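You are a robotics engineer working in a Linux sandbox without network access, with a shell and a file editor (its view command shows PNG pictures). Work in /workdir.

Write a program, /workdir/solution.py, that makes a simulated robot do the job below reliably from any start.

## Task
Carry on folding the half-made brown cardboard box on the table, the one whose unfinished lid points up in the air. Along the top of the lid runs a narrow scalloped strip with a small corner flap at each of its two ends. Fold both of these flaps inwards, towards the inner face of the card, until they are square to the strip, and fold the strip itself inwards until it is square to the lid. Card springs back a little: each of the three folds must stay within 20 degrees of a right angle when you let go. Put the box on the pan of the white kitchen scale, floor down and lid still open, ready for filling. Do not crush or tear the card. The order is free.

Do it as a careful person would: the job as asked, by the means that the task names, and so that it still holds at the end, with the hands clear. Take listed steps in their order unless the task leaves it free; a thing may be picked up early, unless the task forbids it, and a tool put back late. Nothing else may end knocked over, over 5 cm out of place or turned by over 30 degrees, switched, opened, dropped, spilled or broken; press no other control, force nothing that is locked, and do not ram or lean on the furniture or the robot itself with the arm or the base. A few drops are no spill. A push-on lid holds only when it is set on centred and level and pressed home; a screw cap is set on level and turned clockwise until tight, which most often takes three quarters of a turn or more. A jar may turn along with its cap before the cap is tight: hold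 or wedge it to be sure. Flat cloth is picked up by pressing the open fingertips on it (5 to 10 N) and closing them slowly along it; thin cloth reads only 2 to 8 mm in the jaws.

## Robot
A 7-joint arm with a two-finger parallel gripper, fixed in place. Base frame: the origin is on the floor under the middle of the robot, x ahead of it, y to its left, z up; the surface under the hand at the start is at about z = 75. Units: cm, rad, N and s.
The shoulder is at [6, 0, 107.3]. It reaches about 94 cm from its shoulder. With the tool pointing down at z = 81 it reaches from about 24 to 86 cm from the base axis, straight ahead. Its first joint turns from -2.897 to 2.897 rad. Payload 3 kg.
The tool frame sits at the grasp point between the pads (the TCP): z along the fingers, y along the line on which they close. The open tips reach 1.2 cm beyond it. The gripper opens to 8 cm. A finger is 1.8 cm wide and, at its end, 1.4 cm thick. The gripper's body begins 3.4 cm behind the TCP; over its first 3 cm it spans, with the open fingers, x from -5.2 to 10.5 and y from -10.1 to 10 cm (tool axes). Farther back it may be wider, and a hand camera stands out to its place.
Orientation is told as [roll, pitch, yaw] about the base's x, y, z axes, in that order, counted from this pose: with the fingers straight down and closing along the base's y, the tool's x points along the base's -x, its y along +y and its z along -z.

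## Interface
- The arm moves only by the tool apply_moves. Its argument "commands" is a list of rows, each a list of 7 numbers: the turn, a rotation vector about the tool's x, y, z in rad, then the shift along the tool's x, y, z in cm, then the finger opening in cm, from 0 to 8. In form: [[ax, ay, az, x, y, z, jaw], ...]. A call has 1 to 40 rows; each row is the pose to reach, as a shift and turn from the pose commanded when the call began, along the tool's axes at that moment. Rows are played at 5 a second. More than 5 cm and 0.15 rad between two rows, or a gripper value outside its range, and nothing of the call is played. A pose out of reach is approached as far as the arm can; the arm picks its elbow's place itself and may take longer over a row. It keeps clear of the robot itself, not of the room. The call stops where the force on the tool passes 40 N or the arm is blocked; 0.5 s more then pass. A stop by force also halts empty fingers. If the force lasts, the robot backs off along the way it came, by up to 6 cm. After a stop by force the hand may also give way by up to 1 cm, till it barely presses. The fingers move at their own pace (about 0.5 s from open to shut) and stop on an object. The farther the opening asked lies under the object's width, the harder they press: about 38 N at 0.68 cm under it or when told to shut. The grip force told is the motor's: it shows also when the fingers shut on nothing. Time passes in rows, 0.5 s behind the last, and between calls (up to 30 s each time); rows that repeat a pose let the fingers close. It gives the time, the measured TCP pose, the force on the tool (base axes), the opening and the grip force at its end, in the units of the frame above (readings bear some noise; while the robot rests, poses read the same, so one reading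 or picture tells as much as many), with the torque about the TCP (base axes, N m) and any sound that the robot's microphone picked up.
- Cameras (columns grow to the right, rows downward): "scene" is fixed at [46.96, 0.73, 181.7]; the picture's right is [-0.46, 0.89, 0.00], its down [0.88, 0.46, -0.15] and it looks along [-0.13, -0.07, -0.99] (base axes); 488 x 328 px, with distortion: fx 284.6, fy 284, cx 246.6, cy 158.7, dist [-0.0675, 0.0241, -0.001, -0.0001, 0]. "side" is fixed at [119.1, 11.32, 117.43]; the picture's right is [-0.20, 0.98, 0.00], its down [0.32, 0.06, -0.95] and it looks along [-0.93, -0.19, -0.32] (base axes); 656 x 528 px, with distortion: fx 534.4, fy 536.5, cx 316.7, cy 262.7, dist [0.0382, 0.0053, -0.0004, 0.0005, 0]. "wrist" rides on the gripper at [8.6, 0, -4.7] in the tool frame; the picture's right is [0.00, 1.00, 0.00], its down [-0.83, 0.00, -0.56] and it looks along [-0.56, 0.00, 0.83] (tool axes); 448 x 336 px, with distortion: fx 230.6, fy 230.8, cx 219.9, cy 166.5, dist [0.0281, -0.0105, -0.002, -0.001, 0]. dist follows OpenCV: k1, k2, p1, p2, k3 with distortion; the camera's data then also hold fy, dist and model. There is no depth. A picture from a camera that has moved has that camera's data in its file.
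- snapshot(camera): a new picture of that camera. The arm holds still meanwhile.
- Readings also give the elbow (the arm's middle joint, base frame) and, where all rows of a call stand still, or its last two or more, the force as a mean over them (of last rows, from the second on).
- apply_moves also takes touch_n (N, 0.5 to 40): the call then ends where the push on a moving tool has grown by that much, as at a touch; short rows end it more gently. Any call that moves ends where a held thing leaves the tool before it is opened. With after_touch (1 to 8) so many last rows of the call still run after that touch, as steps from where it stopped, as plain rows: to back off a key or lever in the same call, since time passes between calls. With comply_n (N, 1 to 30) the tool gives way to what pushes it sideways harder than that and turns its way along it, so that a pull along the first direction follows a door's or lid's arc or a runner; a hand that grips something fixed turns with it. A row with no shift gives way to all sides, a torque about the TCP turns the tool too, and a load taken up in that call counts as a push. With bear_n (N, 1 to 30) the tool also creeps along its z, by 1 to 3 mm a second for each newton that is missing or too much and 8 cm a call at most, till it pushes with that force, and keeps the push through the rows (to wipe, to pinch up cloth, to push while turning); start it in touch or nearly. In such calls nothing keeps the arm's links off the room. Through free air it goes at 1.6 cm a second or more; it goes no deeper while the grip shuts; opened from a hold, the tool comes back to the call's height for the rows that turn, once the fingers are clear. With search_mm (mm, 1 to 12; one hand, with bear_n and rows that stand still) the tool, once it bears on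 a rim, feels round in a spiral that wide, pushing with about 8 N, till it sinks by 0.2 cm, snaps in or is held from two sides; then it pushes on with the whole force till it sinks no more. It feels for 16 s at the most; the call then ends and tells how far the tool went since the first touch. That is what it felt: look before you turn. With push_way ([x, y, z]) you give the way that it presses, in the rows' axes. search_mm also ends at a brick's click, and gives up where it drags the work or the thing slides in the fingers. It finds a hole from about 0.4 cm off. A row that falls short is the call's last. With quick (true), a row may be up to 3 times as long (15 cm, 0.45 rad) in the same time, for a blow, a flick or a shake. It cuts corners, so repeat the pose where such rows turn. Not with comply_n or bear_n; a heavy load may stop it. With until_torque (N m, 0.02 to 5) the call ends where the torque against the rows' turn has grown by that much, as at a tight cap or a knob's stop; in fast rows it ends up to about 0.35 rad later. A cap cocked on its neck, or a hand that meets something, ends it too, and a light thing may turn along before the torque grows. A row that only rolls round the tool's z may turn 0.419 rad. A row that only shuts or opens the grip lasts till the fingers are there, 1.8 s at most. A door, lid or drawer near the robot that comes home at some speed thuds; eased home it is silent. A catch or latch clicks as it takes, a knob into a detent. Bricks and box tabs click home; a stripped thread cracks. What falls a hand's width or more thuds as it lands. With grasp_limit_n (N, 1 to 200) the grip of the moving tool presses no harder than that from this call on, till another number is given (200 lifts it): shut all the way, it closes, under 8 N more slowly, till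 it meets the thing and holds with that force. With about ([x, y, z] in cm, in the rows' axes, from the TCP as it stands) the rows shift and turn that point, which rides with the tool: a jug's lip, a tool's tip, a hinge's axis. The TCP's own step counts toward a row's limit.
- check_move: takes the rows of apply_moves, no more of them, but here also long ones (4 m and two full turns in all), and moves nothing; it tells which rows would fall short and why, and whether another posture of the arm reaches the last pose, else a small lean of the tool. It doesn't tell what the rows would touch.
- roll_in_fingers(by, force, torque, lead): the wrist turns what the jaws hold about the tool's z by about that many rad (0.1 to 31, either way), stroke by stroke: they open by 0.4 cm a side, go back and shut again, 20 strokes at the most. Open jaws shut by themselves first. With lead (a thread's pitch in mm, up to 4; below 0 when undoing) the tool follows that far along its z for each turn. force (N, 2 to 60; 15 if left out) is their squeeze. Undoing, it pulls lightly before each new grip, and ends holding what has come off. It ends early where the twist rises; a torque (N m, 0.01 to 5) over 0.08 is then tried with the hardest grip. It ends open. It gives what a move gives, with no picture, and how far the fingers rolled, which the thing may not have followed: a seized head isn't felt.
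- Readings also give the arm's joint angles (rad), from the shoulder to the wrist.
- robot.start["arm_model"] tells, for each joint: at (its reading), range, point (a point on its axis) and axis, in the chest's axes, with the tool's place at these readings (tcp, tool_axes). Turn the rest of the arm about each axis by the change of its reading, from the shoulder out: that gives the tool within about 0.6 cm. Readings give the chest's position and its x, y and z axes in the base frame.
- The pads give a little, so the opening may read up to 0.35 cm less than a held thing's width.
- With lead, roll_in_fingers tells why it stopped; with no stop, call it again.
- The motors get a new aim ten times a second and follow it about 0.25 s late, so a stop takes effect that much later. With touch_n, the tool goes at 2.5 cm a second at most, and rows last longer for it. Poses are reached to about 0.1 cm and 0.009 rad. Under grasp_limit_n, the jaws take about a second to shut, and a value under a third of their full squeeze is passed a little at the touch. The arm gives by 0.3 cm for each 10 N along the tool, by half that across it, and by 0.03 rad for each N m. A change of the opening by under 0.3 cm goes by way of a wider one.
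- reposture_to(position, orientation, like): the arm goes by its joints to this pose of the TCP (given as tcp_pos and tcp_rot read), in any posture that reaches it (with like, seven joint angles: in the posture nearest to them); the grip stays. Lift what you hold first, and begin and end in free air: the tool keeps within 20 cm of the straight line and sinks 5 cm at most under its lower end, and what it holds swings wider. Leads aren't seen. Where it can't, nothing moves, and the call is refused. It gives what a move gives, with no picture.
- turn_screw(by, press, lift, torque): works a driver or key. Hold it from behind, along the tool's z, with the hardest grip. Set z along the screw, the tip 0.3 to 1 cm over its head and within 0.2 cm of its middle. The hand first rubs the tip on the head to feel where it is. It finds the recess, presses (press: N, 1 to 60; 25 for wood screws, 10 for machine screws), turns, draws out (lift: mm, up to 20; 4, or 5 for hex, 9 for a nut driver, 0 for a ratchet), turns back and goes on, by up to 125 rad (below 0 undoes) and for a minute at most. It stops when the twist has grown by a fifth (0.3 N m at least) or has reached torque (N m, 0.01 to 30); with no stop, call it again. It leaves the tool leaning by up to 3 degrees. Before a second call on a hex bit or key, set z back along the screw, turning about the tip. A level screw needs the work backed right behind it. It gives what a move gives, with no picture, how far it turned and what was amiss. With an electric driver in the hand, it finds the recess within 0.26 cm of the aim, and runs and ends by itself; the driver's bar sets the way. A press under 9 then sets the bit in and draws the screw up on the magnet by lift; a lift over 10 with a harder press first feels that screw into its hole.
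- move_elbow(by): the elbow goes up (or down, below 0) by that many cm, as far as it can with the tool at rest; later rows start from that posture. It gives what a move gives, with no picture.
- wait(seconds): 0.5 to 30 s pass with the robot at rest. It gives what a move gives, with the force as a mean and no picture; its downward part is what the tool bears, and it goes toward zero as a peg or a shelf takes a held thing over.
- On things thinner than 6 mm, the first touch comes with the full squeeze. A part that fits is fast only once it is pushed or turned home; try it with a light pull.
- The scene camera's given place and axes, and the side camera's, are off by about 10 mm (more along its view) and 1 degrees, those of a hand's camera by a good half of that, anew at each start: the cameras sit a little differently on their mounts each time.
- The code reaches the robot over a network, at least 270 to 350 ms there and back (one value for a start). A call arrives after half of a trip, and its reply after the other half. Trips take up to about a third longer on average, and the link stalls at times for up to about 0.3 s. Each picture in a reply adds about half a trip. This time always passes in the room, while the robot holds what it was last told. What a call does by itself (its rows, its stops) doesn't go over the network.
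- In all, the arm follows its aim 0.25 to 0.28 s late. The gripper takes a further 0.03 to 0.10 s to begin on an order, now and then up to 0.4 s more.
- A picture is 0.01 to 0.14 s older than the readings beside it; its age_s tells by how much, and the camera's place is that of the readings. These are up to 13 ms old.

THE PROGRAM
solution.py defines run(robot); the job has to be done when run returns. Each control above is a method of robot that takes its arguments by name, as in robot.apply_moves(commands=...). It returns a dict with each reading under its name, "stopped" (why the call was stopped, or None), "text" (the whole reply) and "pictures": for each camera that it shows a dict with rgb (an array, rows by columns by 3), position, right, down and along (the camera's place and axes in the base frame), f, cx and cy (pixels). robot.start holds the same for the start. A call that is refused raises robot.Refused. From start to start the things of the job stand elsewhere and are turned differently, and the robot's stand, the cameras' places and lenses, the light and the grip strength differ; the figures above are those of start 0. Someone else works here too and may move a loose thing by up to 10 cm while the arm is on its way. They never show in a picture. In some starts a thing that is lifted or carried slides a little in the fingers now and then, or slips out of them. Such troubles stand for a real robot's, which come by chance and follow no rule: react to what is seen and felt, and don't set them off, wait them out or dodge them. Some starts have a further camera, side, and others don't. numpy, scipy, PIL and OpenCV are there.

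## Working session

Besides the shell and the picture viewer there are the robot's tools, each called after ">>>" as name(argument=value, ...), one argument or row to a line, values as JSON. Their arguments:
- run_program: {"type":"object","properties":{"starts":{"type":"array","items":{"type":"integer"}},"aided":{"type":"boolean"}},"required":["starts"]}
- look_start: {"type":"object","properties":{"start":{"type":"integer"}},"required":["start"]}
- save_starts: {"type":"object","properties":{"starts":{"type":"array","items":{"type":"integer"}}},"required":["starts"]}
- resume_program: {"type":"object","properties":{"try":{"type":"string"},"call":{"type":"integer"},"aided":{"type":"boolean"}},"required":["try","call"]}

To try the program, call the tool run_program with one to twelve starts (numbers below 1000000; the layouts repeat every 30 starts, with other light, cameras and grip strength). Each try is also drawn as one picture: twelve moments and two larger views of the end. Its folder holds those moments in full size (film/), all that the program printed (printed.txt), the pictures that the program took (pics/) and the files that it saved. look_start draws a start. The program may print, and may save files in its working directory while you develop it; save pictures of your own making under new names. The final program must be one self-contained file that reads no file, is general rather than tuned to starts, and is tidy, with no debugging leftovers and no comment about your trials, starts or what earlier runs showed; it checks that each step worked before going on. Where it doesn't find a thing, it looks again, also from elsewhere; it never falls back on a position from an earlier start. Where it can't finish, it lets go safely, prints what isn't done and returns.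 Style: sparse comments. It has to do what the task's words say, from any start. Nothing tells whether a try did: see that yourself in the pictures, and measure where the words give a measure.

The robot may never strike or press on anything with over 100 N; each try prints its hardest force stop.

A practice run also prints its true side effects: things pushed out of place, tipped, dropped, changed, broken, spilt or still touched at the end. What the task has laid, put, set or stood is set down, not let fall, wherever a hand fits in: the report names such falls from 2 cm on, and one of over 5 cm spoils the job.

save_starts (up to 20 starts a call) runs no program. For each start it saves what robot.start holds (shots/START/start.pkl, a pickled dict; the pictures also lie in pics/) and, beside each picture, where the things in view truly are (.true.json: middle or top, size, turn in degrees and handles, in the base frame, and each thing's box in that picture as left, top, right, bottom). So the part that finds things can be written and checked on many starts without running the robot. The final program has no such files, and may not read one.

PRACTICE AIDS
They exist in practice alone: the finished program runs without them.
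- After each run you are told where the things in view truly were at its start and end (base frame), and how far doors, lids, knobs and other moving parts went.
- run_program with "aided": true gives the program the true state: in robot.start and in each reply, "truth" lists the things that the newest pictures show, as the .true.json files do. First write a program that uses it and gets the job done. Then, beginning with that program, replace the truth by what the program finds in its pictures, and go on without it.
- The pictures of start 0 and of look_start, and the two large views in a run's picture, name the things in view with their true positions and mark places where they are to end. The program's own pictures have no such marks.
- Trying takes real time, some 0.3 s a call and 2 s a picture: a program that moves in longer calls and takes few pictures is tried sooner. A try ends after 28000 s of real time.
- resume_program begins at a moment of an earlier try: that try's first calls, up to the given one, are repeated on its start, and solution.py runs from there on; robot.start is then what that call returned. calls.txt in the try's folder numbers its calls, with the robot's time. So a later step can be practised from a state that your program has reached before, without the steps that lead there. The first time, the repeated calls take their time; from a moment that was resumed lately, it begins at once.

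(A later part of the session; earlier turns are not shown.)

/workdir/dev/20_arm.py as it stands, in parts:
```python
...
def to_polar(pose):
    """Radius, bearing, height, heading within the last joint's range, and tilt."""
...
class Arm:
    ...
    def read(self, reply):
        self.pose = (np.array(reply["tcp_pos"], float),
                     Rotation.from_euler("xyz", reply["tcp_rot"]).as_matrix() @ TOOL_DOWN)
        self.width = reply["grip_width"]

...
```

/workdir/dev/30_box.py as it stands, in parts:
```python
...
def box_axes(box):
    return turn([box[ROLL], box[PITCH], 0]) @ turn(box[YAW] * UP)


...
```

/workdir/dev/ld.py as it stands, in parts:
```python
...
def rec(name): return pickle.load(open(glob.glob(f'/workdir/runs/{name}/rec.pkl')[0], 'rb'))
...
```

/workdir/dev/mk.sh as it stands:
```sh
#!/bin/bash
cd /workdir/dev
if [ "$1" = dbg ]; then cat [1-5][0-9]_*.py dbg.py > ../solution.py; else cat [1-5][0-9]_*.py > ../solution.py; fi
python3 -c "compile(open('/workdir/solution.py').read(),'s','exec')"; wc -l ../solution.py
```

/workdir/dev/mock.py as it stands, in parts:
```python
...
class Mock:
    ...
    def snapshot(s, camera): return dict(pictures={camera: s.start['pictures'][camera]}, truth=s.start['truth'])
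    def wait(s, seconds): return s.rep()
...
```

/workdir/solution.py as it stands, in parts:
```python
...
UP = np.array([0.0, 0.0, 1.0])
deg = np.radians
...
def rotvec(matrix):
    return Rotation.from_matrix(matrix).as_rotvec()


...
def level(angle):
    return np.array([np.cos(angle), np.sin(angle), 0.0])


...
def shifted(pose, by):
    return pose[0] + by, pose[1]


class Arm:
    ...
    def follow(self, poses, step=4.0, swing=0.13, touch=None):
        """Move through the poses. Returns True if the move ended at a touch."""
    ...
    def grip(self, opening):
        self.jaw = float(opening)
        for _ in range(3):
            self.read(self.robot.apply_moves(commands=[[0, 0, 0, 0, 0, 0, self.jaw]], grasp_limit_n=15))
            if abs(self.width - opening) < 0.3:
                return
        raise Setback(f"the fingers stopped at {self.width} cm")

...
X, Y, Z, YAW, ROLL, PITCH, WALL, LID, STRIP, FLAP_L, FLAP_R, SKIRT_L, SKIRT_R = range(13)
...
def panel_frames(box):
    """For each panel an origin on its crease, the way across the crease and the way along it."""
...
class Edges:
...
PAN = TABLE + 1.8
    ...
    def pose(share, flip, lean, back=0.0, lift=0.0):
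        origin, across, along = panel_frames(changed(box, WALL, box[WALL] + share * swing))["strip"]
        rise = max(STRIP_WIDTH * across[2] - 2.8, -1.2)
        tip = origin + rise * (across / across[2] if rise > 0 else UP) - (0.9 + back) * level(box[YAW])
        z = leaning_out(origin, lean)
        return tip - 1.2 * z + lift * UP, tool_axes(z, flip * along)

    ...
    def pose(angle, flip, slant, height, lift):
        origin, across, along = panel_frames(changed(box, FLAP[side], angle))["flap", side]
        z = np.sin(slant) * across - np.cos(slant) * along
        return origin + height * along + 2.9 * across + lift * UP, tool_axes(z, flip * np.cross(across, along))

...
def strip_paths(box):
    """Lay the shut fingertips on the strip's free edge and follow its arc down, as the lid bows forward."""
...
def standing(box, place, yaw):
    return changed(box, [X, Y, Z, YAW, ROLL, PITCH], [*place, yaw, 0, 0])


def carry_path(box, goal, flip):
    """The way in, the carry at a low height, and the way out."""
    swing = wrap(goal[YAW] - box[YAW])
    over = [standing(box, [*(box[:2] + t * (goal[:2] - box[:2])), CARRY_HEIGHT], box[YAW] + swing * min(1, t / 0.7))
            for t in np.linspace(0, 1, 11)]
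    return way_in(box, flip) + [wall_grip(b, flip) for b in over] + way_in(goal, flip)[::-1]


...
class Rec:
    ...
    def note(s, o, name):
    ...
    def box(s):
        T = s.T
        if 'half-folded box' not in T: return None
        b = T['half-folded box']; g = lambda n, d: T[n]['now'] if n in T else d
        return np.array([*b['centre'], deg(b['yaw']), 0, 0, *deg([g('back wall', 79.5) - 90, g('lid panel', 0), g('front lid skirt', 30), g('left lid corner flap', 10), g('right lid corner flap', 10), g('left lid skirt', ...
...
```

>>> run_program(
  starts=[7,12,25,14],
  aided=true,
)

```text
start 7: the program ran to its end; ended at 286 s after 114 calls; force stops 0; side effects: none; picture: runs/027_start7/film.png
truly, at the start (base frame, cm): right lid corner flap middle [28.5, 35.1, 95.9], turned to 10.0 degrees (shut 90.0, open 0.0); left lid corner flap middle [30.1, 14.5, 95.9], turned to 10.0 degrees (shut 90.0, open 0.0); front lid skirt middle [28.9, 24.8, 96.0], turned to 30.0 degrees (shut 90.0, open 0.0); half-folded box middle [38.1, 25.5, 75.0], turned 5.0 degrees; kitchen scale pan top [47.2, 54.3, 76.8], turned -45.0 degrees; lid right locking tongue middle [27.8, 35.4, 92.1], turned to -0.0 degrees (shut 11.0, open 0.0); lid left locking tongue middle [29.5, 14.2, 92.1], turned to -0.0 degrees (shut 11.0, open 0.0); lid panel middle [29.5, 24.8, 87.9], turned to -0.0 degrees (shut 90.0, open 0.0); right lid skirt middle [28.7, 35.3, 87.5], turned to -0.0 degrees (shut 90.0, open 0.0); left lid skirt middle [30.4, 14.3, 87.5], turned to -0.0 degrees (shut 90.0, open 0.0); front right locking tongue middle [41.0, 33.2, 79.6], turned to 25.0 degrees (shut 25.0, open 0.0); front left locking tongue middle [42.2, 18.4, 79.6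], turned to 25.0 degrees (shut 25.0, open 0.0); front wall middle [44.1, 26.0, 78.5], turned to 90.0 degrees (shut 90.0, open 0.0); back right locking tongue middle [34.0, 33.2, 79.4], turned to -0.0 degrees (shut 25.0, open 0.0); front right corner flap middle [40.5, 33.6, 78.5], turned to 90.0 degrees (shut 90.0, open 0.0); front left corner flap middle [41.8, 18.0, 78.5], turned to 90.0 degrees (shut 90.0, open 0.0)
truly, at the end (base frame, cm): right lid corner flap middle [55.9, 51.3, 94.1], turned to 89.6 degrees (shut 90.0, open 0.0); left lid corner flap middle [44.3, 62.9, 94.1], turned to 90.9 degrees (shut 90.0, open 0.0); front lid skirt middle [50.3, 57.3, 96.2], turned to 79.2 degrees (shut 90.0, open 0.0); half-folded box middle [47.1, 54.1, 76.8], turned -135.0 degrees; kitchen scale pan top [47.2, 54.3, 76.8], turned -45.0 degrees; lid right locking tongue middle [59.4, 51.4, 94.1], turned to 0.0 degrees (shut 11.0, open 0.0); lid left locking tongue middle [44.4, 66.5, 94.1], turned to 0.0 degrees (shut 11.0, open 0.0); lid panel middle [52.1, 59.1, 89.8], turned to 15.4 degrees (shut 90.0, open 0.0); right lid skirt middle [59.5, 51.6, 89.4], turned to 0.0 degrees (shut 90.0, open 0.0); left lid skirt middle [44.7, 66.6, 89.4], turned to 0.0 degrees (shut 90.0, open 0.0); back right locking tongue middle [55.2, 50.9, 81.2], turned to -0.0 degrees (shut 25.0, open 0.0); front right locking tongue middle [49.8, 46.3, 81.4], turned to 25.0 degrees (shut 25.0, open 0.0); back right corner flap middle [55.4, 51.5, 80.7], turned to 93.0 degrees (shut 90.0, open 0.0); back wall middle [51.8, 58.8, 80.3], turned to 78.0 degrees (shut 90.0, open 0.0); right wall middle [52.7, 48.4, 80.1], turned to 90.0 degrees (shut 90.0, open 0.0); front left locking tongue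 middle [39.3, 56.9, 81.4], turned to 25.0 degrees (shut 25.0, open 0.0)
truly, parts that move: right lid corner flap turns from 90 (shut) to 0 (open) degrees: 10 at the start, 10 to 90.6 on the way, 89.6 at the end; left lid corner flap turns from 90 (shut) to 0 (open) degrees: 10 at the start, -0.7 to 92.2 on the way, 90.9 at the end; front lid skirt turns from 90 (shut) to 0 (open) degrees: 30 at the start, 26.7 to 88.2 on the way, 79.2 at the end; lid right locking tongue turns from 11 (shut) to 0 (open) degrees: -0 at the start, -0 to -0 on the way, 0 at the end; lid left locking tongue turns from 11 (shut) to 0 (open) degrees: -0 at the start, -0 to -0 on the way, 0 at the end; lid panel turns from 90 (shut) to 0 (open) degrees: -0 at the start, -0 to 23.3 on the way, 15.4 at the end; right lid skirt turns from 90 (shut) to 0 (open) degrees: -0 at the start, -0 to -0 on the way, 0 at the end; left lid skirt turns from 90 (shut) to 0 (open) degrees: -0 at the start, -0 to -0 on the way, 0 at the end
S 6 -11 -1 30 10 10 err 0.1 0 m 0.74
S 21 -6 4 31 11 10 err 0.2 1 m 0.82
S 39 -11 1 31 11 90 err 0.2 1 m 0.79
S 54 -5 4 32 -1 90 err 0.2 12 m 0.78
S 72 -6 8 28 91 90 err 0.1 1 m 0.84
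S 86 -11 14 81 91 87 err 0.2 3 m 0.84
  scale 92 0.3
  hover 103 True (0, [78.4, 78.6])
  down 105 82.55
S 114 -12 14 79 97 88 err 0.1 6 m 0.89
Done: the three folds are square and the box stands on the scale.

start 12: the program ran to its end; ended at 404 s after 148 calls; force stops 0; side effects: none; picture: runs/027_start12/film.png
truly, at the start (base frame, cm): right lid corner flap middle [47.7, 17.7, 95.9], turned to 10.0 degrees (shut 90.0, open 0.0); left lid corner flap middle [67.2, 24.7, 95.9], turned to 10.0 degrees (shut 90.0, open 0.0); front lid skirt middle [57.5, 20.8, 96.0], turned to 30.0 degrees (shut 90.0, open 0.0); half-folded box middle [54.6, 29.1, 75.0], turned 110.0 degrees; kitchen scale pan top [29.4, 50.6, 76.8], turned -45.0 degrees; kitchen scale middle [28.1, 49.4, 75.9], turned -45.0 degrees; kitchen scale tare button middle [26.0, 39.4, 76.9], slid to -0.0 (shut 0.0, open 0.2); lid right locking tongue middle [47.7, 16.9, 92.2], turned to -0.0 degrees (shut 11.0, open 0.0); front right locking tongue middle [46.4, 29.9, 79.6], turned to 25.0 degrees (shut 25.0, open 0.0); front right corner flap middle [46.2, 29.4, 78.5], turned to 90.0 degrees (shut 90.0, open 0.0); right lid skirt middle [47.5, 17.8, 87.5], turned to -0.0 degrees (shut 90.0, open 0.0); front wall middle [52.6, 34.8, 78.5], turned to 90.0 degrees (shut 90.0, open 0.0); right wall middle [47.1, 26.4, 78.3], turned to 90.0 degrees (shut 90.0, open 0.0); doughnut middle [52.1, 59.1, 76.9]; doughnut middle [43.0, 69.1, 77.0]; back right locking tongue middle [48.2, 23.2, 79.4], turned to -0.0 degrees (shut 25.0, open 0.0)
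truly, at the end (base frame, cm): right lid corner flap middle [20.6, 53.2, 94.3], turned to 89.7 degrees (shut 90.0, open 0.0); left lid corner flap middle [32.4, 41.7, 94.3], turned to 89.9 degrees (shut 90.0, open 0.0); front lid skirt middle [26.3, 47.2, 96.4], turned to 81.7 degrees (shut 90.0, open 0.0); half-folded box middle [29.4, 50.4, 76.8], turned 46.0 degrees; kitchen scale pan top [29.4, 50.6, 76.8], turned -45.0 degrees; lid right locking tongue middle [17.2, 53.1, 94.3], turned to -0.0 degrees (shut 11.0, open 0.0); lid left locking tongue middle [32.5, 38.3, 94.3], turned to -0.0 degrees (shut 11.0, open 0.0); lid panel middle [24.9, 45.7, 90.0], turned to 3.4 degrees (shut 90.0, open 0.0); right lid skirt middle [17.3, 53.0, 89.5], turned to -0.1 degrees (shut 90.0, open 0.0); left lid skirt middle [32.4, 38.4, 89.5], turned to -0.1 degrees (shut 90.0, open 0.0); front right locking tongue middle [26.5, 58.1, 81.4], turned to 25.0 degrees (shut 25.0, open 0.0); front left locking tongue middle [37.2, 47.7, 81.4], turned to 25.0 degrees (shut 25.0, open 0.0); front wall middle [33.6, 54.7, 80.3], turned to 90.0 degrees (shut 90.0, open 0.0); back left locking tongue middle [32.7, 42.3, 81.2], turned to 0.0 degrees (shut 25.0, open 0.0); back wall middle [25.1, 45.9, 80.3], turned to 86.1 degrees (shut 90.0, open 0.0); front right corner flap middle [25.9, 58.1, 80.3], turned to 90.0 degrees (shut 90.0, open 0.0)
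truly, parts that move: right lid corner flap turns from 90 (shut) to 0 (open) degrees: 10 at the start, 8.7 to 90.9 on the way, 89.7 at the end; left lid corner flap turns from 90 (shut) to 0 (open) degrees: 10 at the start, 10 to 90.7 on the way, 89.9 at the end; front lid skirt turns from 90 (shut) to 0 (open) degrees: 30 at the start, 27.9 to 91.2 on the way, 81.7 at the end; kitchen scale tare button slides from 0 (shut) to 2 (open) mm: -0 at the start, -0 to -0 on the way, -0 at the end; lid right locking tongue turns from 11 (shut) to 0 (open) degrees: -0 at the start, -0 to -0 on the way, -0 at the end; front right locking tongue turns from 25 (shut) to 0 (open) degrees: 25 at the start, 25 to 25 on the way, 25 at the end; front right corner flap turns from 90 (shut) to 0 (open) degrees: 90 at the start, 90 to 90 on the way, 90 at the end; right lid skirt turns from 90 (shut) to 0 (open) degrees: -0 at the start, -0.1 to -0 on the way, -0.1 at the end
S 6 -11 0 29 10 10 err 0.1 1 m 0.76
S 21 -6 2 29 10 9 err 0.2 1 m 0.73
S 43 -11 2 29 10 90 err 0.1 1 m 0.77
S 58 -6 3 29 10 88 err 0.2 3 m 0.75
S 76 -9 2 29 89 85 err 0.1 6 m 0.78
S 91 -4 3 29 89 89 err 0.2 2 m 0.78
S 105 -7 5 83 89 85 err 0.2 5 m 0.80
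  scale 112 0.1
  hover 122 True (1, [78.2, 78.5])
  down 124 82.69
S 133 -18 -1 81 89 90 err 0.1 1 m 0.85
S 148 -4 3 81 89 79 err 0.1 11 m 0.89
Done: the three folds are square and the box stands on the scale.

start 25: the program ran to its end; ended at 411 s after 163 calls; force stops 0; side effects: none; picture: runs/027_start25/film.png
truly, at the start (base frame, cm): right lid corner flap middle [45.3, 43.8, 95.9], turned to 10.0 degrees (shut 90.0, open 0.0); left lid corner flap middle [25.0, 47.5, 95.9], turned to 10.0 degrees (shut 90.0, open 0.0); front lid skirt middle [35.2, 46.0, 96.0], turned to 30.0 degrees (shut 90.0, open 0.0); half-folded box middle [33.6, 37.3, 75.0], turned -100.0 degrees; kitchen scale pan top [39.9, 67.3, 76.8], turned -45.0 degrees; lid left locking tongue middle [24.8, 48.3, 92.2], turned to -0.0 degrees (shut 11.0, open 0.0); lid right locking tongue middle [45.7, 44.5, 92.2], turned to -0.0 degrees (shut 11.0, open 0.0); lid panel middle [35.1, 45.6, 88.0], turned to -0.0 degrees (shut 90.0, open 0.0); left lid skirt middle [24.8, 47.4, 87.5], turned to -0.0 degrees (shut 90.0, open 0.0); right lid skirt middle [45.5, 43.6, 87.5], turned to -0.0 degrees (shut 90.0, open 0.0); front left locking tongue middle [25.7, 35.2, 79.6], turned to 25.0 degrees (shut 25.0, open 0.0); front right locking tongue middle [40.4, 32.6, 79.6], turned to 25.0 degrees (shut 25.0, open 0.0); front wall middle [32.6, 31.4, 78.5], turned to 90.0 degrees (shut 90.0, open 0.0); front left corner flap middle [25.4, 35.7, 78.5], turned to 90.0 degrees (shut 90.0, open 0.0); front right corner flap middle [40.8, 32.9, 78.5], turned to 90.0 degrees (shut 90.0, open 0.0); back right locking tongue middle [42.1, 39.4, 79.4], turned to -0.0 degrees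 (shut 25.0, open 0.0)
truly, at the end (base frame, cm): right lid corner flap middle [49.9, 65.6, 94.2], turned to 89.8 degrees (shut 90.0, open 0.0); left lid corner flap middle [38.2, 77.1, 94.2], turned to 90.1 degrees (shut 90.0, open 0.0); front lid skirt middle [44.4, 71.7, 96.3], turned to 81.4 degrees (shut 90.0, open 0.0); half-folded box middle [39.8, 67.0, 76.8], turned -134.0 degrees; kitchen scale pan top [39.9, 67.3, 76.8], turned -45.0 degrees; lid right locking tongue middle [53.4, 65.7, 94.0], turned to -0.0 degrees (shut 11.0, open 0.0); lid left locking tongue middle [38.2, 80.5, 94.0], turned to -0.0 degrees (shut 11.0, open 0.0); lid panel middle [45.6, 72.9, 89.7], turned to 11.6 degrees (shut 90.0, open 0.0); right lid skirt middle [53.1, 65.5, 89.3], turned to -0.0 degrees (shut 90.0, open 0.0); left lid skirt middle [38.0, 80.3, 89.3], turned to -0.0 degrees (shut 90.0, open 0.0); back right locking tongue middle [48.0, 63.9, 81.2], turned to 0.0 degrees (shut 25.0, open 0.0); front right locking tongue middle [42.7, 59.3, 81.4], turned to 25.0 degrees (shut 25.0, open 0.0); back right corner flap middle [48.3, 64.7, 80.8], turned to 93.0 degrees (shut 90.0, open 0.0); right wall middle [45.5, 61.4, 80.1], turned to 90.0 degrees (shut 90.0, open 0.0); back wall middle [44.7, 72.0, 80.2], turned to 74.6 degrees (shut 90.0, open 0.0); front right corner flap middle [43.3, 59.3, 80.3], turned to 90.0 degrees (shut 90.0, open 0.0)
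truly, parts that move: right lid corner flap turns from 90 (shut) to 0 (open) degrees: 10 at the start, 9.7 to 91.1 on the way, 89.8 at the end; left lid corner flap turns from 90 (shut) to 0 (open) degrees: 10 at the start, 10 to 91 on the way, 90.1 at the end; front lid skirt turns from 90 (shut) to 0 (open) degrees: 30 at the start, 28.9 to 91.2 on the way, 81.4 at the end; lid left locking tongue turns from 11 (shut) to 0 (open) degrees: -0 at the start, -0 to -0 on the way, -0 at the end; lid right locking tongue turns from 11 (shut) to 0 (open) degrees: -0 at the start, -0 to -0 on the way, -0 at the end; lid panel turns from 90 (shut) to 0 (open) degrees: -0 at the start, -0 to 20.5 on the way, 11.6 at the end; left lid skirt turns from 90 (shut) to 0 (open) degrees: -0 at the start, -0 to -0 on the way, -0 at the end; right lid skirt turns from 90 (shut) to 0 (open) degrees: -0 at the start, -0 to -0 on the way, -0 at the end
S 6 -10 -1 30 11 9 err 0.1 1 m 0.82
S 21 -6 5 31 11 10 err 0.2 1 m 0.86
S 39 -10 2 31 11 89 err 0.1 2 m 0.84
S 54 -6 6 32 11 89 err 0.2 2 m 0.85
S 72 -6 3 32 90 89 err 0.1 2 m 0.89
S 86 -10 3 48 90 89 err 0.1 2 m 0.85
S 101 -18 12 49 89 89 err 0.1 3 m 0.86
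S 116 -14 14 50 89 89 err 0.1 1 m 0.89
S 130 -15 13 84 90 88 err 0.1 2 m 0.91
  scale 136 0.3
  hover 146 True (0, [78.4, 78.6])
  down 148 82.68
S 157 -15 9 82 90 88 err 0.1 2 m 0.85
S 163 -15 9 82 90 88 err 0.1 2 m 0.84
Done: the three folds are square and the box stands on the scale.

start 14: the program ran to its end; ended at 522 s after 205 calls; force stops 0; side effects: none; picture: runs/027_start14/film.png
truly, at the start (base frame, cm): right lid corner flap middle [25.3, 18.0, 95.9], turned to 10.0 degrees (shut 90.0, open 0.0); left lid corner flap middle [41.6, 30.8, 95.9], turned to 10.0 degrees (shut 90.0, open 0.0); front lid skirt middle [33.7, 24.1, 96.0], turned to 30.0 degrees (shut 90.0, open 0.0); half-folded box middle [28.2, 31.0, 75.0], turned 128.0 degrees; kitchen scale pan top [40.3, 54.4, 76.8], turned -45.0 degrees
truly, at the end (base frame, cm): right lid corner flap middle [31.8, 57.4, 94.3], turned to 90.0 degrees (shut 90.0, open 0.0); left lid corner flap middle [43.5, 45.8, 94.3], turned to 89.8 degrees (shut 90.0, open 0.0); front lid skirt middle [37.4, 51.3, 96.4], turned to 79.7 degrees (shut 90.0, open 0.0); half-folded box middle [40.4, 54.4, 76.8], turned 45.0 degrees; kitchen scale pan top [40.3, 54.4, 76.8], turned -45.0 degrees; lid left locking tongue middle [43.4, 42.3, 94.3], turned to -0.0 degrees (shut 11.0, open 0.0); lid right locking tongue middle [28.3, 57.3, 94.3], turned to -0.0 degrees (shut 11.0, open 0.0); lid panel middle [35.8, 49.7, 90.0], turned to 6.0 degrees (shut 90.0, open 0.0); left lid skirt middle [43.3, 42.3, 89.5], turned to -0.1 degrees (shut 90.0, open 0.0); right lid skirt middle [28.3, 57.1, 89.5], turned to -0.1 degrees (shut 90.0, open 0.0); front left locking tongue middle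 [48.2, 51.6, 81.4], turned to 25.0 degrees (shut 25.0, open 0.0); back left locking tongue middle [43.6, 46.2, 81.2], turned to -0.0 degrees (shut 25.0, open 0.0); front right locking tongue middle [37.6, 62.1, 81.4], turned to 25.0 degrees (shut 25.0, open 0.0); back wall middle [36.0, 49.9, 80.3], turned to 84.9 degrees (shut 90.0, open 0.0); front wall middle [44.6, 58.6, 80.3], turned to 90.0 degrees (shut 90.0, open 0.0); back left corner flap middle [43.3, 46.4, 80.4], turned to 93.0 degrees (shut 90.0, open 0.0)
truly, parts that move: right lid corner flap turns from 90 (shut) to 0 (open) degrees: 10 at the start, 9.6 to 91.1 on the way, 90 at the end; left lid corner flap turns from 90 (shut) to 0 (open) degrees: 10 at the start, 10 to 91.3 on the way, 89.8 at the end; front lid skirt turns from 90 (shut) to 0 (open) degrees: 30 at the start, 30 to 91.3 on the way, 79.7 at the end; lid right locking tongue turns from 11 (shut) to 0 (open) degrees: -0 at the start, -0 to -0 on the way, -0 at the end; lid panel turns from 90 (shut) to 0 (open) degrees: -0 at the start, -0 to 17.3 on the way, 6 at the end; lid left locking tongue turns from 11 (shut) to 0 (open) degrees: -0 at the start, -0 to -0 on the way, -0 at the end; right lid skirt turns from 90 (shut) to 0 (open) degrees: -0 at the start, -0.1 to -0 on the way, -0.1 at the end; left lid skirt turns from 90 (shut) to 0 (open) degrees: -0 at the start, -0.1 to -0 on the way, -0.1 at the end
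S 6 -11 0 30 9 8 err 0.1 2 m 0.82
S 21 -7 6 33 11 10 err 0.1 2 m 0.73
  pinch 32 0.04
S 43 -9 3 33 10 94 err 0.1 3 m 0.76
S 58 -7 7 34 10 93 err 0.1 2 m 0.81
S 80 -10 4 35 89 94 err 0.1 3 m 0.81
S 95 -6 6 34 90 93 err 0.1 3 m 0.83
S 109 -10 7 83 88 88 err 0.1 3 m 0.85
  scale 115 0.2
  hover 126 False (1, [78.3, 78.6])
  down 130 80.83
Looking again, as the scale is not where it was.
S 139 -16 5 81 88 88 err 0.1 2 m 0.85
S 154 -5 6 80 88 89 err 0.1 2 m 0.86
  scale 160 0.0
  hover 175 True (0, [78.3, 78.5])
  down 181 82.78
S 190 -14 4 79 89 90 err 0.1 1 m 0.89
S 205 -6 5 78 89 90 err 0.1 1 m 0.89
Done: the three folds are square and the box stands on the scale.
```

```bash
cd /workdir/dev; cat > t14.py <<'E'
exec(open('ld.py').read())
R=rec(sys.argv[1])
for e in R['log']:
    if int(sys.argv[2])<=e['n']<=int(sys.argv[3]):
        b=e['box']; rel=box_axes(b).T@(e['pose'][0]-b[:3]); 
        print(e['n'],e['tag'][:24],'pol',to_polar(e['pose'])[[0,3]].round(1),'rel',rel.round(1),b[:3],np.degrees(b[[3,6,7,8]]).round())
E
python3 t14.py 027_start12 105 131; echo; python3 t14.py 027_start14 158 188; echo; python3 t14.py 027_start25 70 103; sed -n '73,82p' ../runs/027_start25/calls.txt | tr '\n' ';'; sed -n '112,128p' ../runs/027_start12/calls.txt | tr '\n' ';'
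```

```text
105 look_round<survey<f pol [53.9 -1.3] rel [ 0.6  2.8 35.2] [54.5 29.  75. ] [110.  -7.   5.  84.]
108 look_round<locate_scale< pol [53.6 -1.4] rel [34.8 27.2 36.9] [54.5 29.  75. ] [110.  -7.   5.  84.]
110 look_round<locate_scale< pol [49.4  1. ] rel [19.  16.  36.7] [54.5 29.  75. ] [110.  -7.   5.  84.]
112 look_round<locate_scale< pol [67.4  2.9] rel [35.6  6.4 37.6] [54.5 29.  75. ] [110.  -7.   5.  84.]
116 confirm_box<place<work pol [59.6 -0.4] rel [11.9  0.4 25. ] [54.5 29.  75. ] [110.  -7.   5.  84.]
118 confirm_box<place<work pol [59.8 -0.4] rel [12.   0.2  8.8] [54.5 29.  75. ] [110.  -7.   5.  84.]
122 scale_is_under<f<place pol [61.3 -1.9] rel [6.  0.1 5.9] [29.4 50.4 78.4] [46. -8.  5. 82.]
129 look_round<survey<f pol [50.1 -1.3] rel [-7.7  4.2 35.3] [29.4 50.4 76.8] [ 46. -18.  -1.  82.]
131 look_round<survey<f pol [48.3  0.9] rel [-6.1 -4.8 35.3] [29.4 50.4 76.8] [ 46. -18.  -1.  82.]

158 look_round<locate_scale< pol [53.6  1. ] rel [ -0.  -16.2  35.5] [28.3 30.5 75. ] [128.  -4.   6.  81.]
160 look_round<locate_scale< pol [71.5  2.9] rel [ 10.3 -32.1  38.6] [28.3 30.5 75. ] [128.  -4.   6.  81.]
164 confirm_box<place<work pol [42.7 -0.5] rel [12.2  0.1 24.9] [28.3 30.5 75. ] [128.  -4.   6.  81.]
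166 confirm_box<place<work pol [42.6 -0.5] rel [12.1  0.1  8.7] [28.3 30.5 75. ] [128.  -4.   6.  81.]
175 scale_is_under<f<place pol [70.2 -1.8] rel [6.1 0.2 5.9] [40.4 54.3 78.4] [ 45. -10.   6.  80.]
186 look_round<survey<f pol [56.7 -1.3] rel [-9.  4. 35.] [40.4 54.4 76.8] [ 45. -14.   5.  80.]
188 look_round<survey<f pol [54.8  0.9] rel [-8.7 -5.  34.8] [40.4 54.4 76.8] [ 45. -14.   5.  80.]

70 look_round<survey<f pol [46.8  0.9] rel [ 1.1  2.2 35.2] [33.5 37.8 75. ] [-100.   -6.    4.   33.]
72 look_round<survey<f pol [55.5  2.8] rel [-7.8  4.  35.2] [33.5 37.8 75. ] [-100.   -6.    4.   33.]
76 confirm_box<fold_strip<w pol [51.5  0.4] rel [-5.2  0.  29.1] [33.5 37.8 75. ] [-100.   -6.    4.   33.]
82 look_round<survey<f pol [48.7 -1.3] rel [-4.3 -5.4 35.2] [33.5 37.8 75. ] [-100.  -10.    4.   50.]
84 look_round<survey<f pol [46.8  0.9] rel [ 0.9  2.  35.2] [33.5 37.8 75. ] [-100.  -10.    4.   50.]
86 look_round<survey<f pol [55.6  2.8] rel [-8.   3.8 35.2] [33.5 37.8 75. ] [-100.  -10.    4.   50.]
90 confirm_box<right_lid<wo pol [57.4  0.4] rel [-11.6  -0.1  26.6] [33.5 37.8 75. ] [-100.  -10.    4.   50.]
97 look_round<survey<f pol [48.8 -1.3] rel [-4.4 -5.5 35.2] [33.6 37.8 75. ] [-100.  -18.   14.   51.]
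99 look_round<survey<f pol [46.8  0.9] rel [ 0.9  1.9 35.2] [33.6 37.8 75. ] [-100.  -18.   14.   51.]
101 look_round<survey<f pol [55.6  2.8] rel [-8.   3.6 35.2] [33.6 37.8 75. ] [-100.  -18.   14.   51.]
73 186.7 s reposture_to;74 188.3 s apply_moves;75 188.7 s check_move;76 189.0 s snapshot;77 194.3 s apply_moves;78 196.4 s apply_moves;79 197.6 s apply_moves;80 201.1 s reposture_to;81 202.2 s apply_moves;82 202.6 s snapshot;112 302.9 s snapshot;113 309.0 s reposture_to;114 310.3 s apply_moves;115 310.6 s check_move;116 310.9 s snapshot;117 318.5 s apply_moves;118 318.8 s snapshot;119 323.3 s apply_moves;120 327.1 s apply_moves;121 340.4 s apply_moves;122 340.8 s snapshot;123 342.2 s apply_moves;124 345.4 s apply_moves;125 346.9 s apply_moves;126 350.7 s apply_moves;127 351.9 s apply_moves;128 353.9 s reposture_to;
```

```bash
cd /workdir/dev; cat > exp.py <<'E'

def run(robot):
    r = Rec(robot); arm = Arm(r)
    def show(tag):
        T = r.T; g = lambda k: T[k]['now'] if k in T and T[k]['n'] == r.n else None
        b = r.box(); A = box_axes(b); o, across, _ = panel_frames(b)['strip']; tip = arm.pose[0] + 1.2 * arm.pose[1][:, 2]
        print(tag, b[:3], 'wall', g('back wall'), 'lid', g('lid panel'), 'strip', g('front lid skirt'), 'edge-tip', A.T @ (np.array(T['front lid skirt']['pivot']) + 4.2 * across - tip))
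    r.wait(seconds=.5); box = r.box(); show('start')
    path = [p for p in strip_paths(box) if np.linalg.norm(rotvec(p[0][1].T @ arm.pose[1])) < .1][0]
    for i in range(1, 20, 2): arm.follow(path[i:i + 2], step=1.5); show(i)
    arm.follow([shifted(arm.pose, 6 * UP)], step=1); show('end')
E
./mk.sh dbg; cat exp.py >> ../solution.py
```

```text
1095 ../solution.py
```

>>> resume_program(
  try="027_start25",
  call=76,
  aided=true,
)

```text
start 25: the program ran to its end; ended at 202 s after 12 calls; force stops 0; side effects: none; picture: runs/028_start25/film.png
truly, at the start (base frame, cm): right lid corner flap middle [45.3, 43.8, 95.9], turned to 10.0 degrees (shut 90.0, open 0.0); left lid corner flap middle [25.0, 47.5, 95.9], turned to 10.0 degrees (shut 90.0, open 0.0); front lid skirt middle [35.2, 46.0, 96.0], turned to 30.0 degrees (shut 90.0, open 0.0); half-folded box middle [33.6, 37.3, 75.0], turned -100.0 degrees; kitchen scale pan top [39.9, 67.3, 76.8], turned -45.0 degrees; lid left locking tongue middle [24.8, 48.3, 92.2], turned to -0.0 degrees (shut 11.0, open 0.0); lid right locking tongue middle [45.7, 44.5, 92.2], turned to -0.0 degrees (shut 11.0, open 0.0); lid panel middle [35.1, 45.6, 88.0], turned to -0.0 degrees (shut 90.0, open 0.0); left lid skirt middle [24.8, 47.4, 87.5], turned to -0.0 degrees (shut 90.0, open 0.0); right lid skirt middle [45.5, 43.6, 87.5], turned to -0.0 degrees (shut 90.0, open 0.0); front left locking tongue middle [25.7, 35.2, 79.6], turned to 25.0 degrees (shut 25.0, open 0.0); front right locking tongue middle [40.4, 32.6, 79.6], turned to 25.0 degrees (shut 25.0, open 0.0); front wall middle [32.6, 31.4, 78.5], turned to 90.0 degrees (shut 90.0, open 0.0); front left corner flap middle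 [25.4, 35.7, 78.5], turned to 90.0 degrees (shut 90.0, open 0.0); front right corner flap middle [40.8, 32.9, 78.5], turned to 90.0 degrees (shut 90.0, open 0.0); back right locking tongue middle [42.1, 39.4, 79.4], turned to -0.0 degrees (shut 25.0, open 0.0)
truly, at the end (base frame, cm): right lid corner flap middle [42.8, 43.0, 92.5], turned to 90.2 degrees (shut 90.0, open 0.0); left lid corner flap middle [26.7, 45.9, 92.5], turned to 90.7 degrees (shut 90.0, open 0.0); front lid skirt middle [34.8, 45.1, 94.6], turned to 83.9 degrees (shut 90.0, open 0.0); half-folded box middle [33.5, 37.8, 75.0], turned -100.0 degrees; kitchen scale pan top [39.9, 67.3, 76.8], turned -45.0 degrees; lid panel middle [35.0, 46.1, 88.0], turned to 2.2 degrees (shut 90.0, open 0.0); lid right locking tongue middle [45.6, 45.0, 92.2], turned to -0.0 degrees (shut 11.0, open 0.0); lid left locking tongue middle [24.7, 48.7, 92.2], turned to -0.0 degrees (shut 11.0, open 0.0); right lid skirt middle [45.4, 44.2, 87.5], turned to -0.0 degrees (shut 90.0, open 0.0); left lid skirt middle [24.6, 47.9, 87.5], turned to -0.0 degrees (shut 90.0, open 0.0); back wall middle [34.7, 44.4, 78.5], turned to 78.3 degrees (shut 90.0, open 0.0); back right locking tongue middle [42.0, 39.9, 79.4], turned to 0.0 degrees (shut 25.0, open 0.0); back left locking tongue middle [26.3, 42.7, 79.4], turned to -0.0 degrees (shut 25.0, open 0.0); front right locking tongue middle [40.2, 33.1, 79.6], turned to 25.0 degrees (shut 25.0, open 0.0); back right corner flap middle [41.8, 40.5, 78.8], turned to 93.0 degrees (shut 90.0, open 0.0); front left locking tongue middle [25.6, 35.7, 79.6], turned to 25.0 degrees (shut 25.0, open 0.0)
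truly, parts that move: right lid corner flap turns from 90 (shut) to 0 (open) degrees: 10 at the start, 9.7 to 91.4 on the way, 90.2 at the end; left lid corner flap turns from 90 (shut) to 0 (open) degrees: 10 at the start, 10 to 91.3 on the way, 90.7 at the end; front lid skirt turns from 90 (shut) to 0 (open) degrees: 30 at the start, 30 to 91.3 on the way, 83.9 at the end; lid left locking tongue turns from 11 (shut) to 0 (open) degrees: -0 at the start, -0 to -0 on the way, -0 at the end; lid right locking tongue turns from 11 (shut) to 0 (open) degrees: -0 at the start, -0 to -0 on the way, -0 at the end; lid panel turns from 90 (shut) to 0 (open) degrees: -0 at the start, -0 to 11.9 on the way, 2.2 at the end; left lid skirt turns from 90 (shut) to 0 (open) degrees: -0 at the start, -0 to -0 on the way, -0 at the end; right lid skirt turns from 90 (shut) to 0 (open) degrees: -0 at the start, -0 to -0 on the way, -0 at the end
start [33.5 37.8 75. ] wall 82.4 lid 3.8 strip 33.0 edge-tip [-0.44  0.05 -4.99]
1 [33.5 37.8 75. ] wall 81.9 lid 3.8 strip 35.4 edge-tip [-0.08  0.01 -0.19]
3 [33.5 37.8 75. ] wall 81.4 lid 4.3 strip 43.1 edge-tip [-0.15 -0.   -0.15]
5 [33.5 37.8 75. ] wall 81.2 lid 5.0 strip 52.0 edge-tip [-0.25  0.11 -0.16]
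7 [33.5 37.8 75.1] wall 81.0 lid 6.0 strip 55.1 edge-tip [-0.18  0.01 -0.18]
9 [33.5 37.8 75. ] wall 80.7 lid 6.7 strip 64.7 edge-tip [-0.29  0.09 -0.13]
11 [33.5 37.8 75. ] wall 80.7 lid 7.2 strip 68.8 edge-tip [-0.26 -0.02 -0.16]
13 [33.5 37.8 75. ] wall 80.7 lid 8.2 strip 75.0 edge-tip [-0.31 -0.   -0.16]
15 [33.5 37.8 75. ] wall 80.5 lid 8.6 strip 83.1 edge-tip [-0.34 -0.03 -0.12]
17 [33.5 37.8 75.1] wall 80.3 lid 9.6 strip 88.5 edge-tip [-0.32  0.13 -0.13]
19 [33.5 37.8 75. ] wall 78.7 lid 11.9 strip 91.3 edge-tip [-0.37  0.04 -0.1 ]
end [33.5 37.8 75. ] wall 78.3 lid 2.2 strip 83.9 edge-tip [-2.72 -0.01 -4.96]
```

```bash
cd /workdir/dev; cat > exp.py <<'E'

def run(robot):
    r = Rec(robot); arm = Arm(r); arm.jaw = 0.0
    def show(tag):
        T = r.T; g = lambda k: T[k]['now'] if k in T and T[k]['n'] == r.n else None
        b = r.box(); print(tag, b[:3], 'wall', g('back wall'), 'lid', g('lid panel'), 'strip', g('front lid skirt'), box_axes(b).T @ (arm.pose[0] - b[:3]))
    r.wait(seconds=.5); box = r.box(); show('start'); print(box_axes(box).T @ arm.pose[1], r.o['joint angles'], r.o['elbow'])
    arm.follow([shifted(arm.pose, -.5 * UP)], step=.4, touch=2.5); show('low')
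    arm.follow([shifted(arm.pose, -3 * UP)], step=.12, touch=2.5); show('down')
    arm.grip(8); show('open')
    p = arm.pose; ahead = level(box[YAW])
    for up, out in [(.3, 2.8), (2.7, 2.8), (3, 6), (8, 6), (13, 6), (19, 6)]:
        arm.follow([shifted(p, up * UP + out * ahead)], step=2); show((up, out))
E
./mk.sh dbg; cat exp.py >> ../solution.py
```

```text
1095 ../solution.py
```

>>> resume_program(
  try="027_start12",
  call=122,
  aided=true,
)

```text
start 12: the program ran to its end; ended at 352 s after 10 calls; force stops 0; side effects: none; picture: runs/029_start12/film.png
truly, at the start (base frame, cm): right lid corner flap middle [47.7, 17.7, 95.9], turned to 10.0 degrees (shut 90.0, open 0.0); left lid corner flap middle [67.2, 24.7, 95.9], turned to 10.0 degrees (shut 90.0, open 0.0); front lid skirt middle [57.5, 20.8, 96.0], turned to 30.0 degrees (shut 90.0, open 0.0); half-folded box middle [54.6, 29.1, 75.0], turned 110.0 degrees; kitchen scale pan top [29.4, 50.6, 76.8], turned -45.0 degrees; kitchen scale middle [28.1, 49.4, 75.9], turned -45.0 degrees; kitchen scale tare button middle [26.0, 39.4, 76.9], slid to -0.0 (shut 0.0, open 0.2); lid right locking tongue middle [47.7, 16.9, 92.2], turned to -0.0 degrees (shut 11.0, open 0.0); front right locking tongue middle [46.4, 29.9, 79.6], turned to 25.0 degrees (shut 25.0, open 0.0); front right corner flap middle [46.2, 29.4, 78.5], turned to 90.0 degrees (shut 90.0, open 0.0); right lid skirt middle [47.5, 17.8, 87.5], turned to -0.0 degrees (shut 90.0, open 0.0); front wall middle [52.6, 34.8, 78.5], turned to 90.0 degrees (shut 90.0, open 0.0); right wall middle [47.1, 26.4, 78.3], turned to 90.0 degrees (shut 90.0, open 0.0); doughnut middle [52.1, 59.1, 76.9]; doughnut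 middle [43.0, 69.1, 77.0]; back right locking tongue middle [48.2, 23.2, 79.4], turned to -0.0 degrees (shut 25.0, open 0.0)
truly, at the end (base frame, cm): right lid corner flap middle [6.8, 38.9, 77.7], turned to 89.8 degrees (shut 90.0, open 0.0); left lid corner flap middle [18.6, 27.5, 77.7], turned to 90.3 degrees (shut 90.0, open 0.0); front lid skirt middle [11.3, 31.8, 76.8], turned to 76.3 degrees (shut 90.0, open 0.0); half-folded box middle [29.5, 50.3, 77.0], turned 46.0 degrees; kitchen scale pan top [29.4, 50.6, 76.8], turned -45.0 degrees; front wall middle [33.7, 54.7, 80.3], turned to 90.0 degrees (shut 90.0, open 0.0); front right locking tongue middle [26.6, 58.1, 81.4], turned to 25.0 degrees (shut 25.0, open 0.0); front left locking tongue middle [37.3, 47.7, 81.5], turned to 25.0 degrees (shut 25.0, open 0.0); front right corner flap middle [26.1, 58.1, 80.4], turned to 90.0 degrees (shut 90.0, open 0.0); front left corner flap middle [37.3, 47.1, 80.4], turned to 90.0 degrees (shut 90.0, open 0.0); right wall middle [23.8, 56.0, 80.3], turned to 90.0 degrees (shut 90.0, open 0.0); left wall middle [35.2, 44.8, 80.3], turned to 90.0 degrees (shut 90.0, open 0.0); back right locking tongue middle [21.4, 53.5, 81.4], turned to -0.0 degrees (shut 25.0, open 0.0); back left locking tongue middle [32.8, 42.3, 81.5], turned to 0.0 degrees (shut 25.0, open 0.0); doughnut middle [43.0, 69.1, 77.0]; doughnut middle [52.1, 59.1, 76.9]
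truly, parts that move: right lid corner flap turns from 90 (shut) to 0 (open) degrees: 10 at the start, 8.9 to 90.7 on the way, 89.8 at the end; left lid corner flap turns from 90 (shut) to 0 (open) degrees: 10 at the start, 10 to 91.1 on the way, 90.3 at the end; front lid skirt turns from 90 (shut) to 0 (open) degrees: 30 at the start, 28.1 to 91.3 on the way, 76.3 at the end; kitchen scale tare button slides from 0 (shut) to 2 (open) mm: -0 at the start, -0 to -0 on the way, -0 at the end; lid right locking tongue turns from 11 (shut) to 0 (open) degrees: -0 at the start, -0 to -0 on the way, 0 at the end; front right locking tongue turns from 25 (shut) to 0 (open) degrees: 25 at the start, 25 to 25 on the way, 25 at the end; front right corner flap turns from 90 (shut) to 0 (open) degrees: 90 at the start, 90 to 90 on the way, 90 at the end; right lid skirt turns from 90 (shut) to 0 (open) degrees: -0 at the start, -0 to -0 on the way, -0 at the end
start [29.5 50.4 78.4] wall -10.9 lid None strip 76.2 [5.93 0.18 5.95]
[[ 0.01  1.    0.  ]
 [ 1.   -0.01 -0.  ]
 [ 0.    0.   -1.  ]] [1.112, 0.515, -0.007, 1.981, 0.005, 0.641, 1.878] [16.15, 20.48, 130.67]
low [29.5 50.3 77.9] wall -7.6 lid None strip 76.2 [5.99 0.24 5.92]
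down [29.5 50.3 76.9] wall 2.4 lid None strip 76.3 [6.04 0.24 5.9 ]
open [29.5 50.3 77. ] wall -1.3 lid None strip 76.3 [6.04 0.24 5.81]
(0.3, 2.8) [29.5 50.3 77. ] wall None lid None strip 76.3 [8.87 0.26 6.14]
(2.7, 2.8) [29.5 50.3 77. ] wall None lid None strip 76.3 [8.7  0.22 8.43]
(3, 6) [29.5 50.3 77. ] wall None lid None strip 76.3 [12.04  0.2   8.83]
(8, 6) [29.5 50.3 77. ] wall None lid None strip 76.3 [12.    0.33 13.78]
(13, 6) [29.5 50.3 77. ] wall None lid None strip 76.3 [12.1   0.23 18.82]
(19, 6) [29.5 50.3 77. ] wall None lid None strip 76.3 [11.98  0.19 24.78]
```

```bash
cd /workdir/dev; python3 - <<'E'
import pickle
R=pickle.load(open('/workdir/runs/027_start12/rec.pkl','rb')); print(list(R['start']['pictures']))
E
cat > exp.py <<'E'

def run(robot):
    r = Rec(robot); arm = Arm(r); arm.jaw = 8.0
    def show(tag):
        T = r.T; n0 = r.n
        for c in CAMS: r.n += 1; r.note(r.r.snapshot(camera=c), 's')
        g = lambda k: T[k]['now'] if k in T and T[k]['n'] >= n0 else None
        b = r.box(); A = box_axes(b)
        top = [round(float((A.T @ (np.array(T[k]['pivot']) - b[:3]))[0]), 1) for k in ('front lid skirt', 'left lid skirt', 'right lid skirt') if g(k) is not None]
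        print(tag, 'z', b[2], 'wall', g('back wall'), 'lid', g('lid panel'), 'strip', g('front lid skirt'), top, 'tcp', (A.T @ (arm.pose[0] - b[:3])).round(1), r.o['finger_force'])
    r.wait(seconds=.5); show('start'); box = r.box()
    path = [p for p in (carry_path(box, standing(box, [29.4, 50.6, PAN], deg(45)), f) for f in (1, -1)) if np.linalg.norm(rotvec(p[0][1].T @ arm.pose[1])) < .1][0]
    for i in (2, 3, 4): arm.follow(path[i:i + 1], step=1.5, touch=3); show(i)
    arm.grip(0); show('pinch')
    for i in (5, 6, 8, 10, 12, 15): arm.follow(path[i:i + 1], step=2, swing=.05, touch=4); show(i)
    r.wait(seconds=3); show('wait')
CAMS = ['scene']
E
./mk.sh dbg; cat exp.py >> ../solution.py
```

```text
['scene', 'wrist', 'side']
1095 ../solution.py
```

>>> resume_program(
  try="027_start12",
  call=118,
  aided=true,
)

```text
start 12: the program ran to its end; ended at 353 s after 24 calls; force stops 0; side effects: half box front is still touched; picture: runs/030_start12/film.png
truly, at the start (base frame, cm): right lid corner flap middle [47.7, 17.7, 95.9], turned to 10.0 degrees (shut 90.0, open 0.0); left lid corner flap middle [67.2, 24.7, 95.9], turned to 10.0 degrees (shut 90.0, open 0.0); front lid skirt middle [57.5, 20.8, 96.0], turned to 30.0 degrees (shut 90.0, open 0.0); half-folded box middle [54.6, 29.1, 75.0], turned 110.0 degrees; kitchen scale pan top [29.4, 50.6, 76.8], turned -45.0 degrees; kitchen scale middle [28.1, 49.4, 75.9], turned -45.0 degrees; kitchen scale tare button middle [26.0, 39.4, 76.9], slid to -0.0 (shut 0.0, open 0.2); lid right locking tongue middle [47.7, 16.9, 92.2], turned to -0.0 degrees (shut 11.0, open 0.0); front right locking tongue middle [46.4, 29.9, 79.6], turned to 25.0 degrees (shut 25.0, open 0.0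); front right corner flap middle [46.2, 29.4, 78.5], turned to 90.0 degrees (shut 90.0, open 0.0); right lid skirt middle [47.5, 17.8, 87.5], turned to -0.0 degrees (shut 90.0, open 0.0); front wall middle [52.6, 34.8, 78.5], turned to 90.0 degrees (shut 90.0, open 0.0); right wall middle [47.1, 26.4, 78.3], turned to 90.0 degrees (shut 90.0, open 0.0); doughnut middle [52.1, 59.1, 76.9]; doughnut middle [43.0, 69.1, 77.0]; back right locking tongue middle [48.2, 23.2, 79.4], turned to -0.0 degrees (shut 25.0, open 0.0)
truly, at the end (base frame, cm): right lid corner flap middle [6.7, 39.6, 77.8], turned to 89.7 degrees (shut 90.0, open 0.0); left lid corner flap middle [18.4, 28.0, 77.8], turned to 90.2 degrees (shut 90.0, open 0.0); front lid skirt middle [11.1, 32.4, 76.9], turned to 76.2 degrees (shut 90.0, open 0.0); half-folded box middle [29.4, 50.7, 78.1], turned 45.0 degrees; kitchen scale pan top [29.4, 50.6, 76.8], turned -45.0 degrees; front wall middle [33.6, 54.9, 81.6], turned to 89.9 degrees (shut 90.0, open 0.0); front left locking tongue middle [37.1, 47.9, 82.6], turned to 25.0 degrees (shut 25.0, open 0.0); front right locking tongue middle [26.6, 58.4, 82.6], turned to 25.0 degrees (shut 25.0, open 0.0); front left corner flap middle [37.1, 47.3, 81.6], turned to 90.0 degrees (shut 90.0, open 0.0); front right corner flap middle [26.0, 58.4, 81.6], turned to 90.0 degrees (shut 90.0, open 0.0); left wall middle [35.1, 45.0, 81.4], turned to 90.0 degrees (shut 90.0, open 0.0); right wall middle [23.7, 56.3, 81.4], turned to 90.0 degrees (shut 90.0, open 0.0); kitchen scale middle [28.1, 49.4, 75.9], turned -45.0 degrees; back left locking tongue middle [32.6, 42.6, 82.4], turned to 0.0 degrees (shut 25.0, open 0.0); back wall middle [22.7, 44.0,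 77.4], turned to -9.2 degrees (shut 90.0, open 0.0); back left corner flap middle [28.0, 38.4, 80.1], turned to 93.0 degrees (shut 90.0, open 0.0)
truly, parts that move: right lid corner flap turns from 90 (shut) to 0 (open) degrees: 10 at the start, 8.9 to 90.7 on the way, 89.7 at the end; left lid corner flap turns from 90 (shut) to 0 (open) degrees: 10 at the start, 10 to 91.1 on the way, 90.2 at the end; front lid skirt turns from 90 (shut) to 0 (open) degrees: 30 at the start, 28.1 to 91.3 on the way, 76.2 at the end; kitchen scale tare button slides from 0 (shut) to 2 (open) mm: -0 at the start, -0 to -0 on the way, -0 at the end; lid right locking tongue turns from 11 (shut) to 0 (open) degrees: -0 at the start, -0 to -0 on the way, 0 at the end; front right locking tongue turns from 25 (shut) to 0 (open) degrees: 25 at the start, 25 to 25 on the way, 25 at the end; front right corner flap turns from 90 (shut) to 0 (open) degrees: 90 at the start, 90 to 90 on the way, 90 at the end; right lid skirt turns from 90 (shut) to 0 (open) degrees: -0 at the start, -0 to -0 on the way, -0 at the end
start z 75.0 wall 82.9 lid None strip 83.8 [-7.3] tcp [12.   0.3  8.8] 0.0
2 z 75.0 wall 82.9 lid None strip 83.8 [-7.3] tcp [ 8.8 -0.1  8.7] 0.0
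3 z 75.0 wall 82.9 lid None strip 83.8 [-7.3] tcp [8.9 0.1 6.3] 0.1
4 z 75.0 wall 82.9 lid None strip 83.8 [-7.3] tcp [ 6. -0.  6.] 0.1
pinch z 75.1 wall 82.5 lid None strip 83.5 [-7.5] tcp [ 6.  -0.   5.9] 8.8
5 z 78.1 wall -11.3 lid None strip 75.7 [-25.1] tcp [ 5.9 -0.1  6.2] 8.6
6 z 78.1 wall -10.4 lid None strip 75.8 [-25.0] tcp [6.  0.  6.2] 8.2
8 z 78.2 wall -10.8 lid None strip 75.9 [-25.0] tcp [ 6.  -0.   6.1] 8.1
10 z 78.2 wall -10.2 lid None strip 75.9 [-25.0] tcp [ 6.  -0.1  6.1] 8.4
12 z 78.3 wall -9.7 lid None strip 76.0 [-25.0] tcp [6.  0.1 6.1] 8.6
15 z 78.1 wall -9.1 lid None strip 76.1 [-25.0] tcp [ 6.  -0.1  6.1] 8.7
wait z 78.1 wall -9.2 lid None strip 76.2 [-25.0] tcp [ 6.  -0.1  6.1] 8.7
```

```bash
cd /workdir/dev; cat > exp.py <<'E'

def run(robot):
    r = Rec(robot); arm = Arm(r); arm.jaw = 8.0
    def show(tag):
        T = r.T; g = lambda k: T[k]['now'] if k in T and T[k]['n'] >= r.n else None
        b = r.box(); A = box_axes(b)
        print(tag, r.o['t'], T['half-folded box']['foot_top_z'], 'wall', g('back wall'), *[g(k) for k in ('front wall', 'left wall', 'right wall')], 'tcp', (A.T @ (arm.pose[0] - b[:3])).round(1), r.o['finger_force'], r.o['grip_width'], r.o['wrist_force'][2])
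    r.wait(seconds=.5); box = r.box()
    path = [p for p in (carry_path(box, standing(box, [29.4, 50.6, PAN], deg(45)), f) for f in (1, -1)) if np.linalg.norm(rotvec(p[0][1].T @ arm.pose[1])) < .1][0]
    arm.follow(path[2:5], step=1.5, touch=3)
    arm.grip(0); show('pinch')
    for i in range(9): arm.follow([shifted(arm.pose, .4 * UP)]); show(i)
    for i in range(6): r.wait(seconds=2); show('wait')
E
./mk.sh dbg; cat exp.py >> ../solution.py
```

```text
1095 ../solution.py
```

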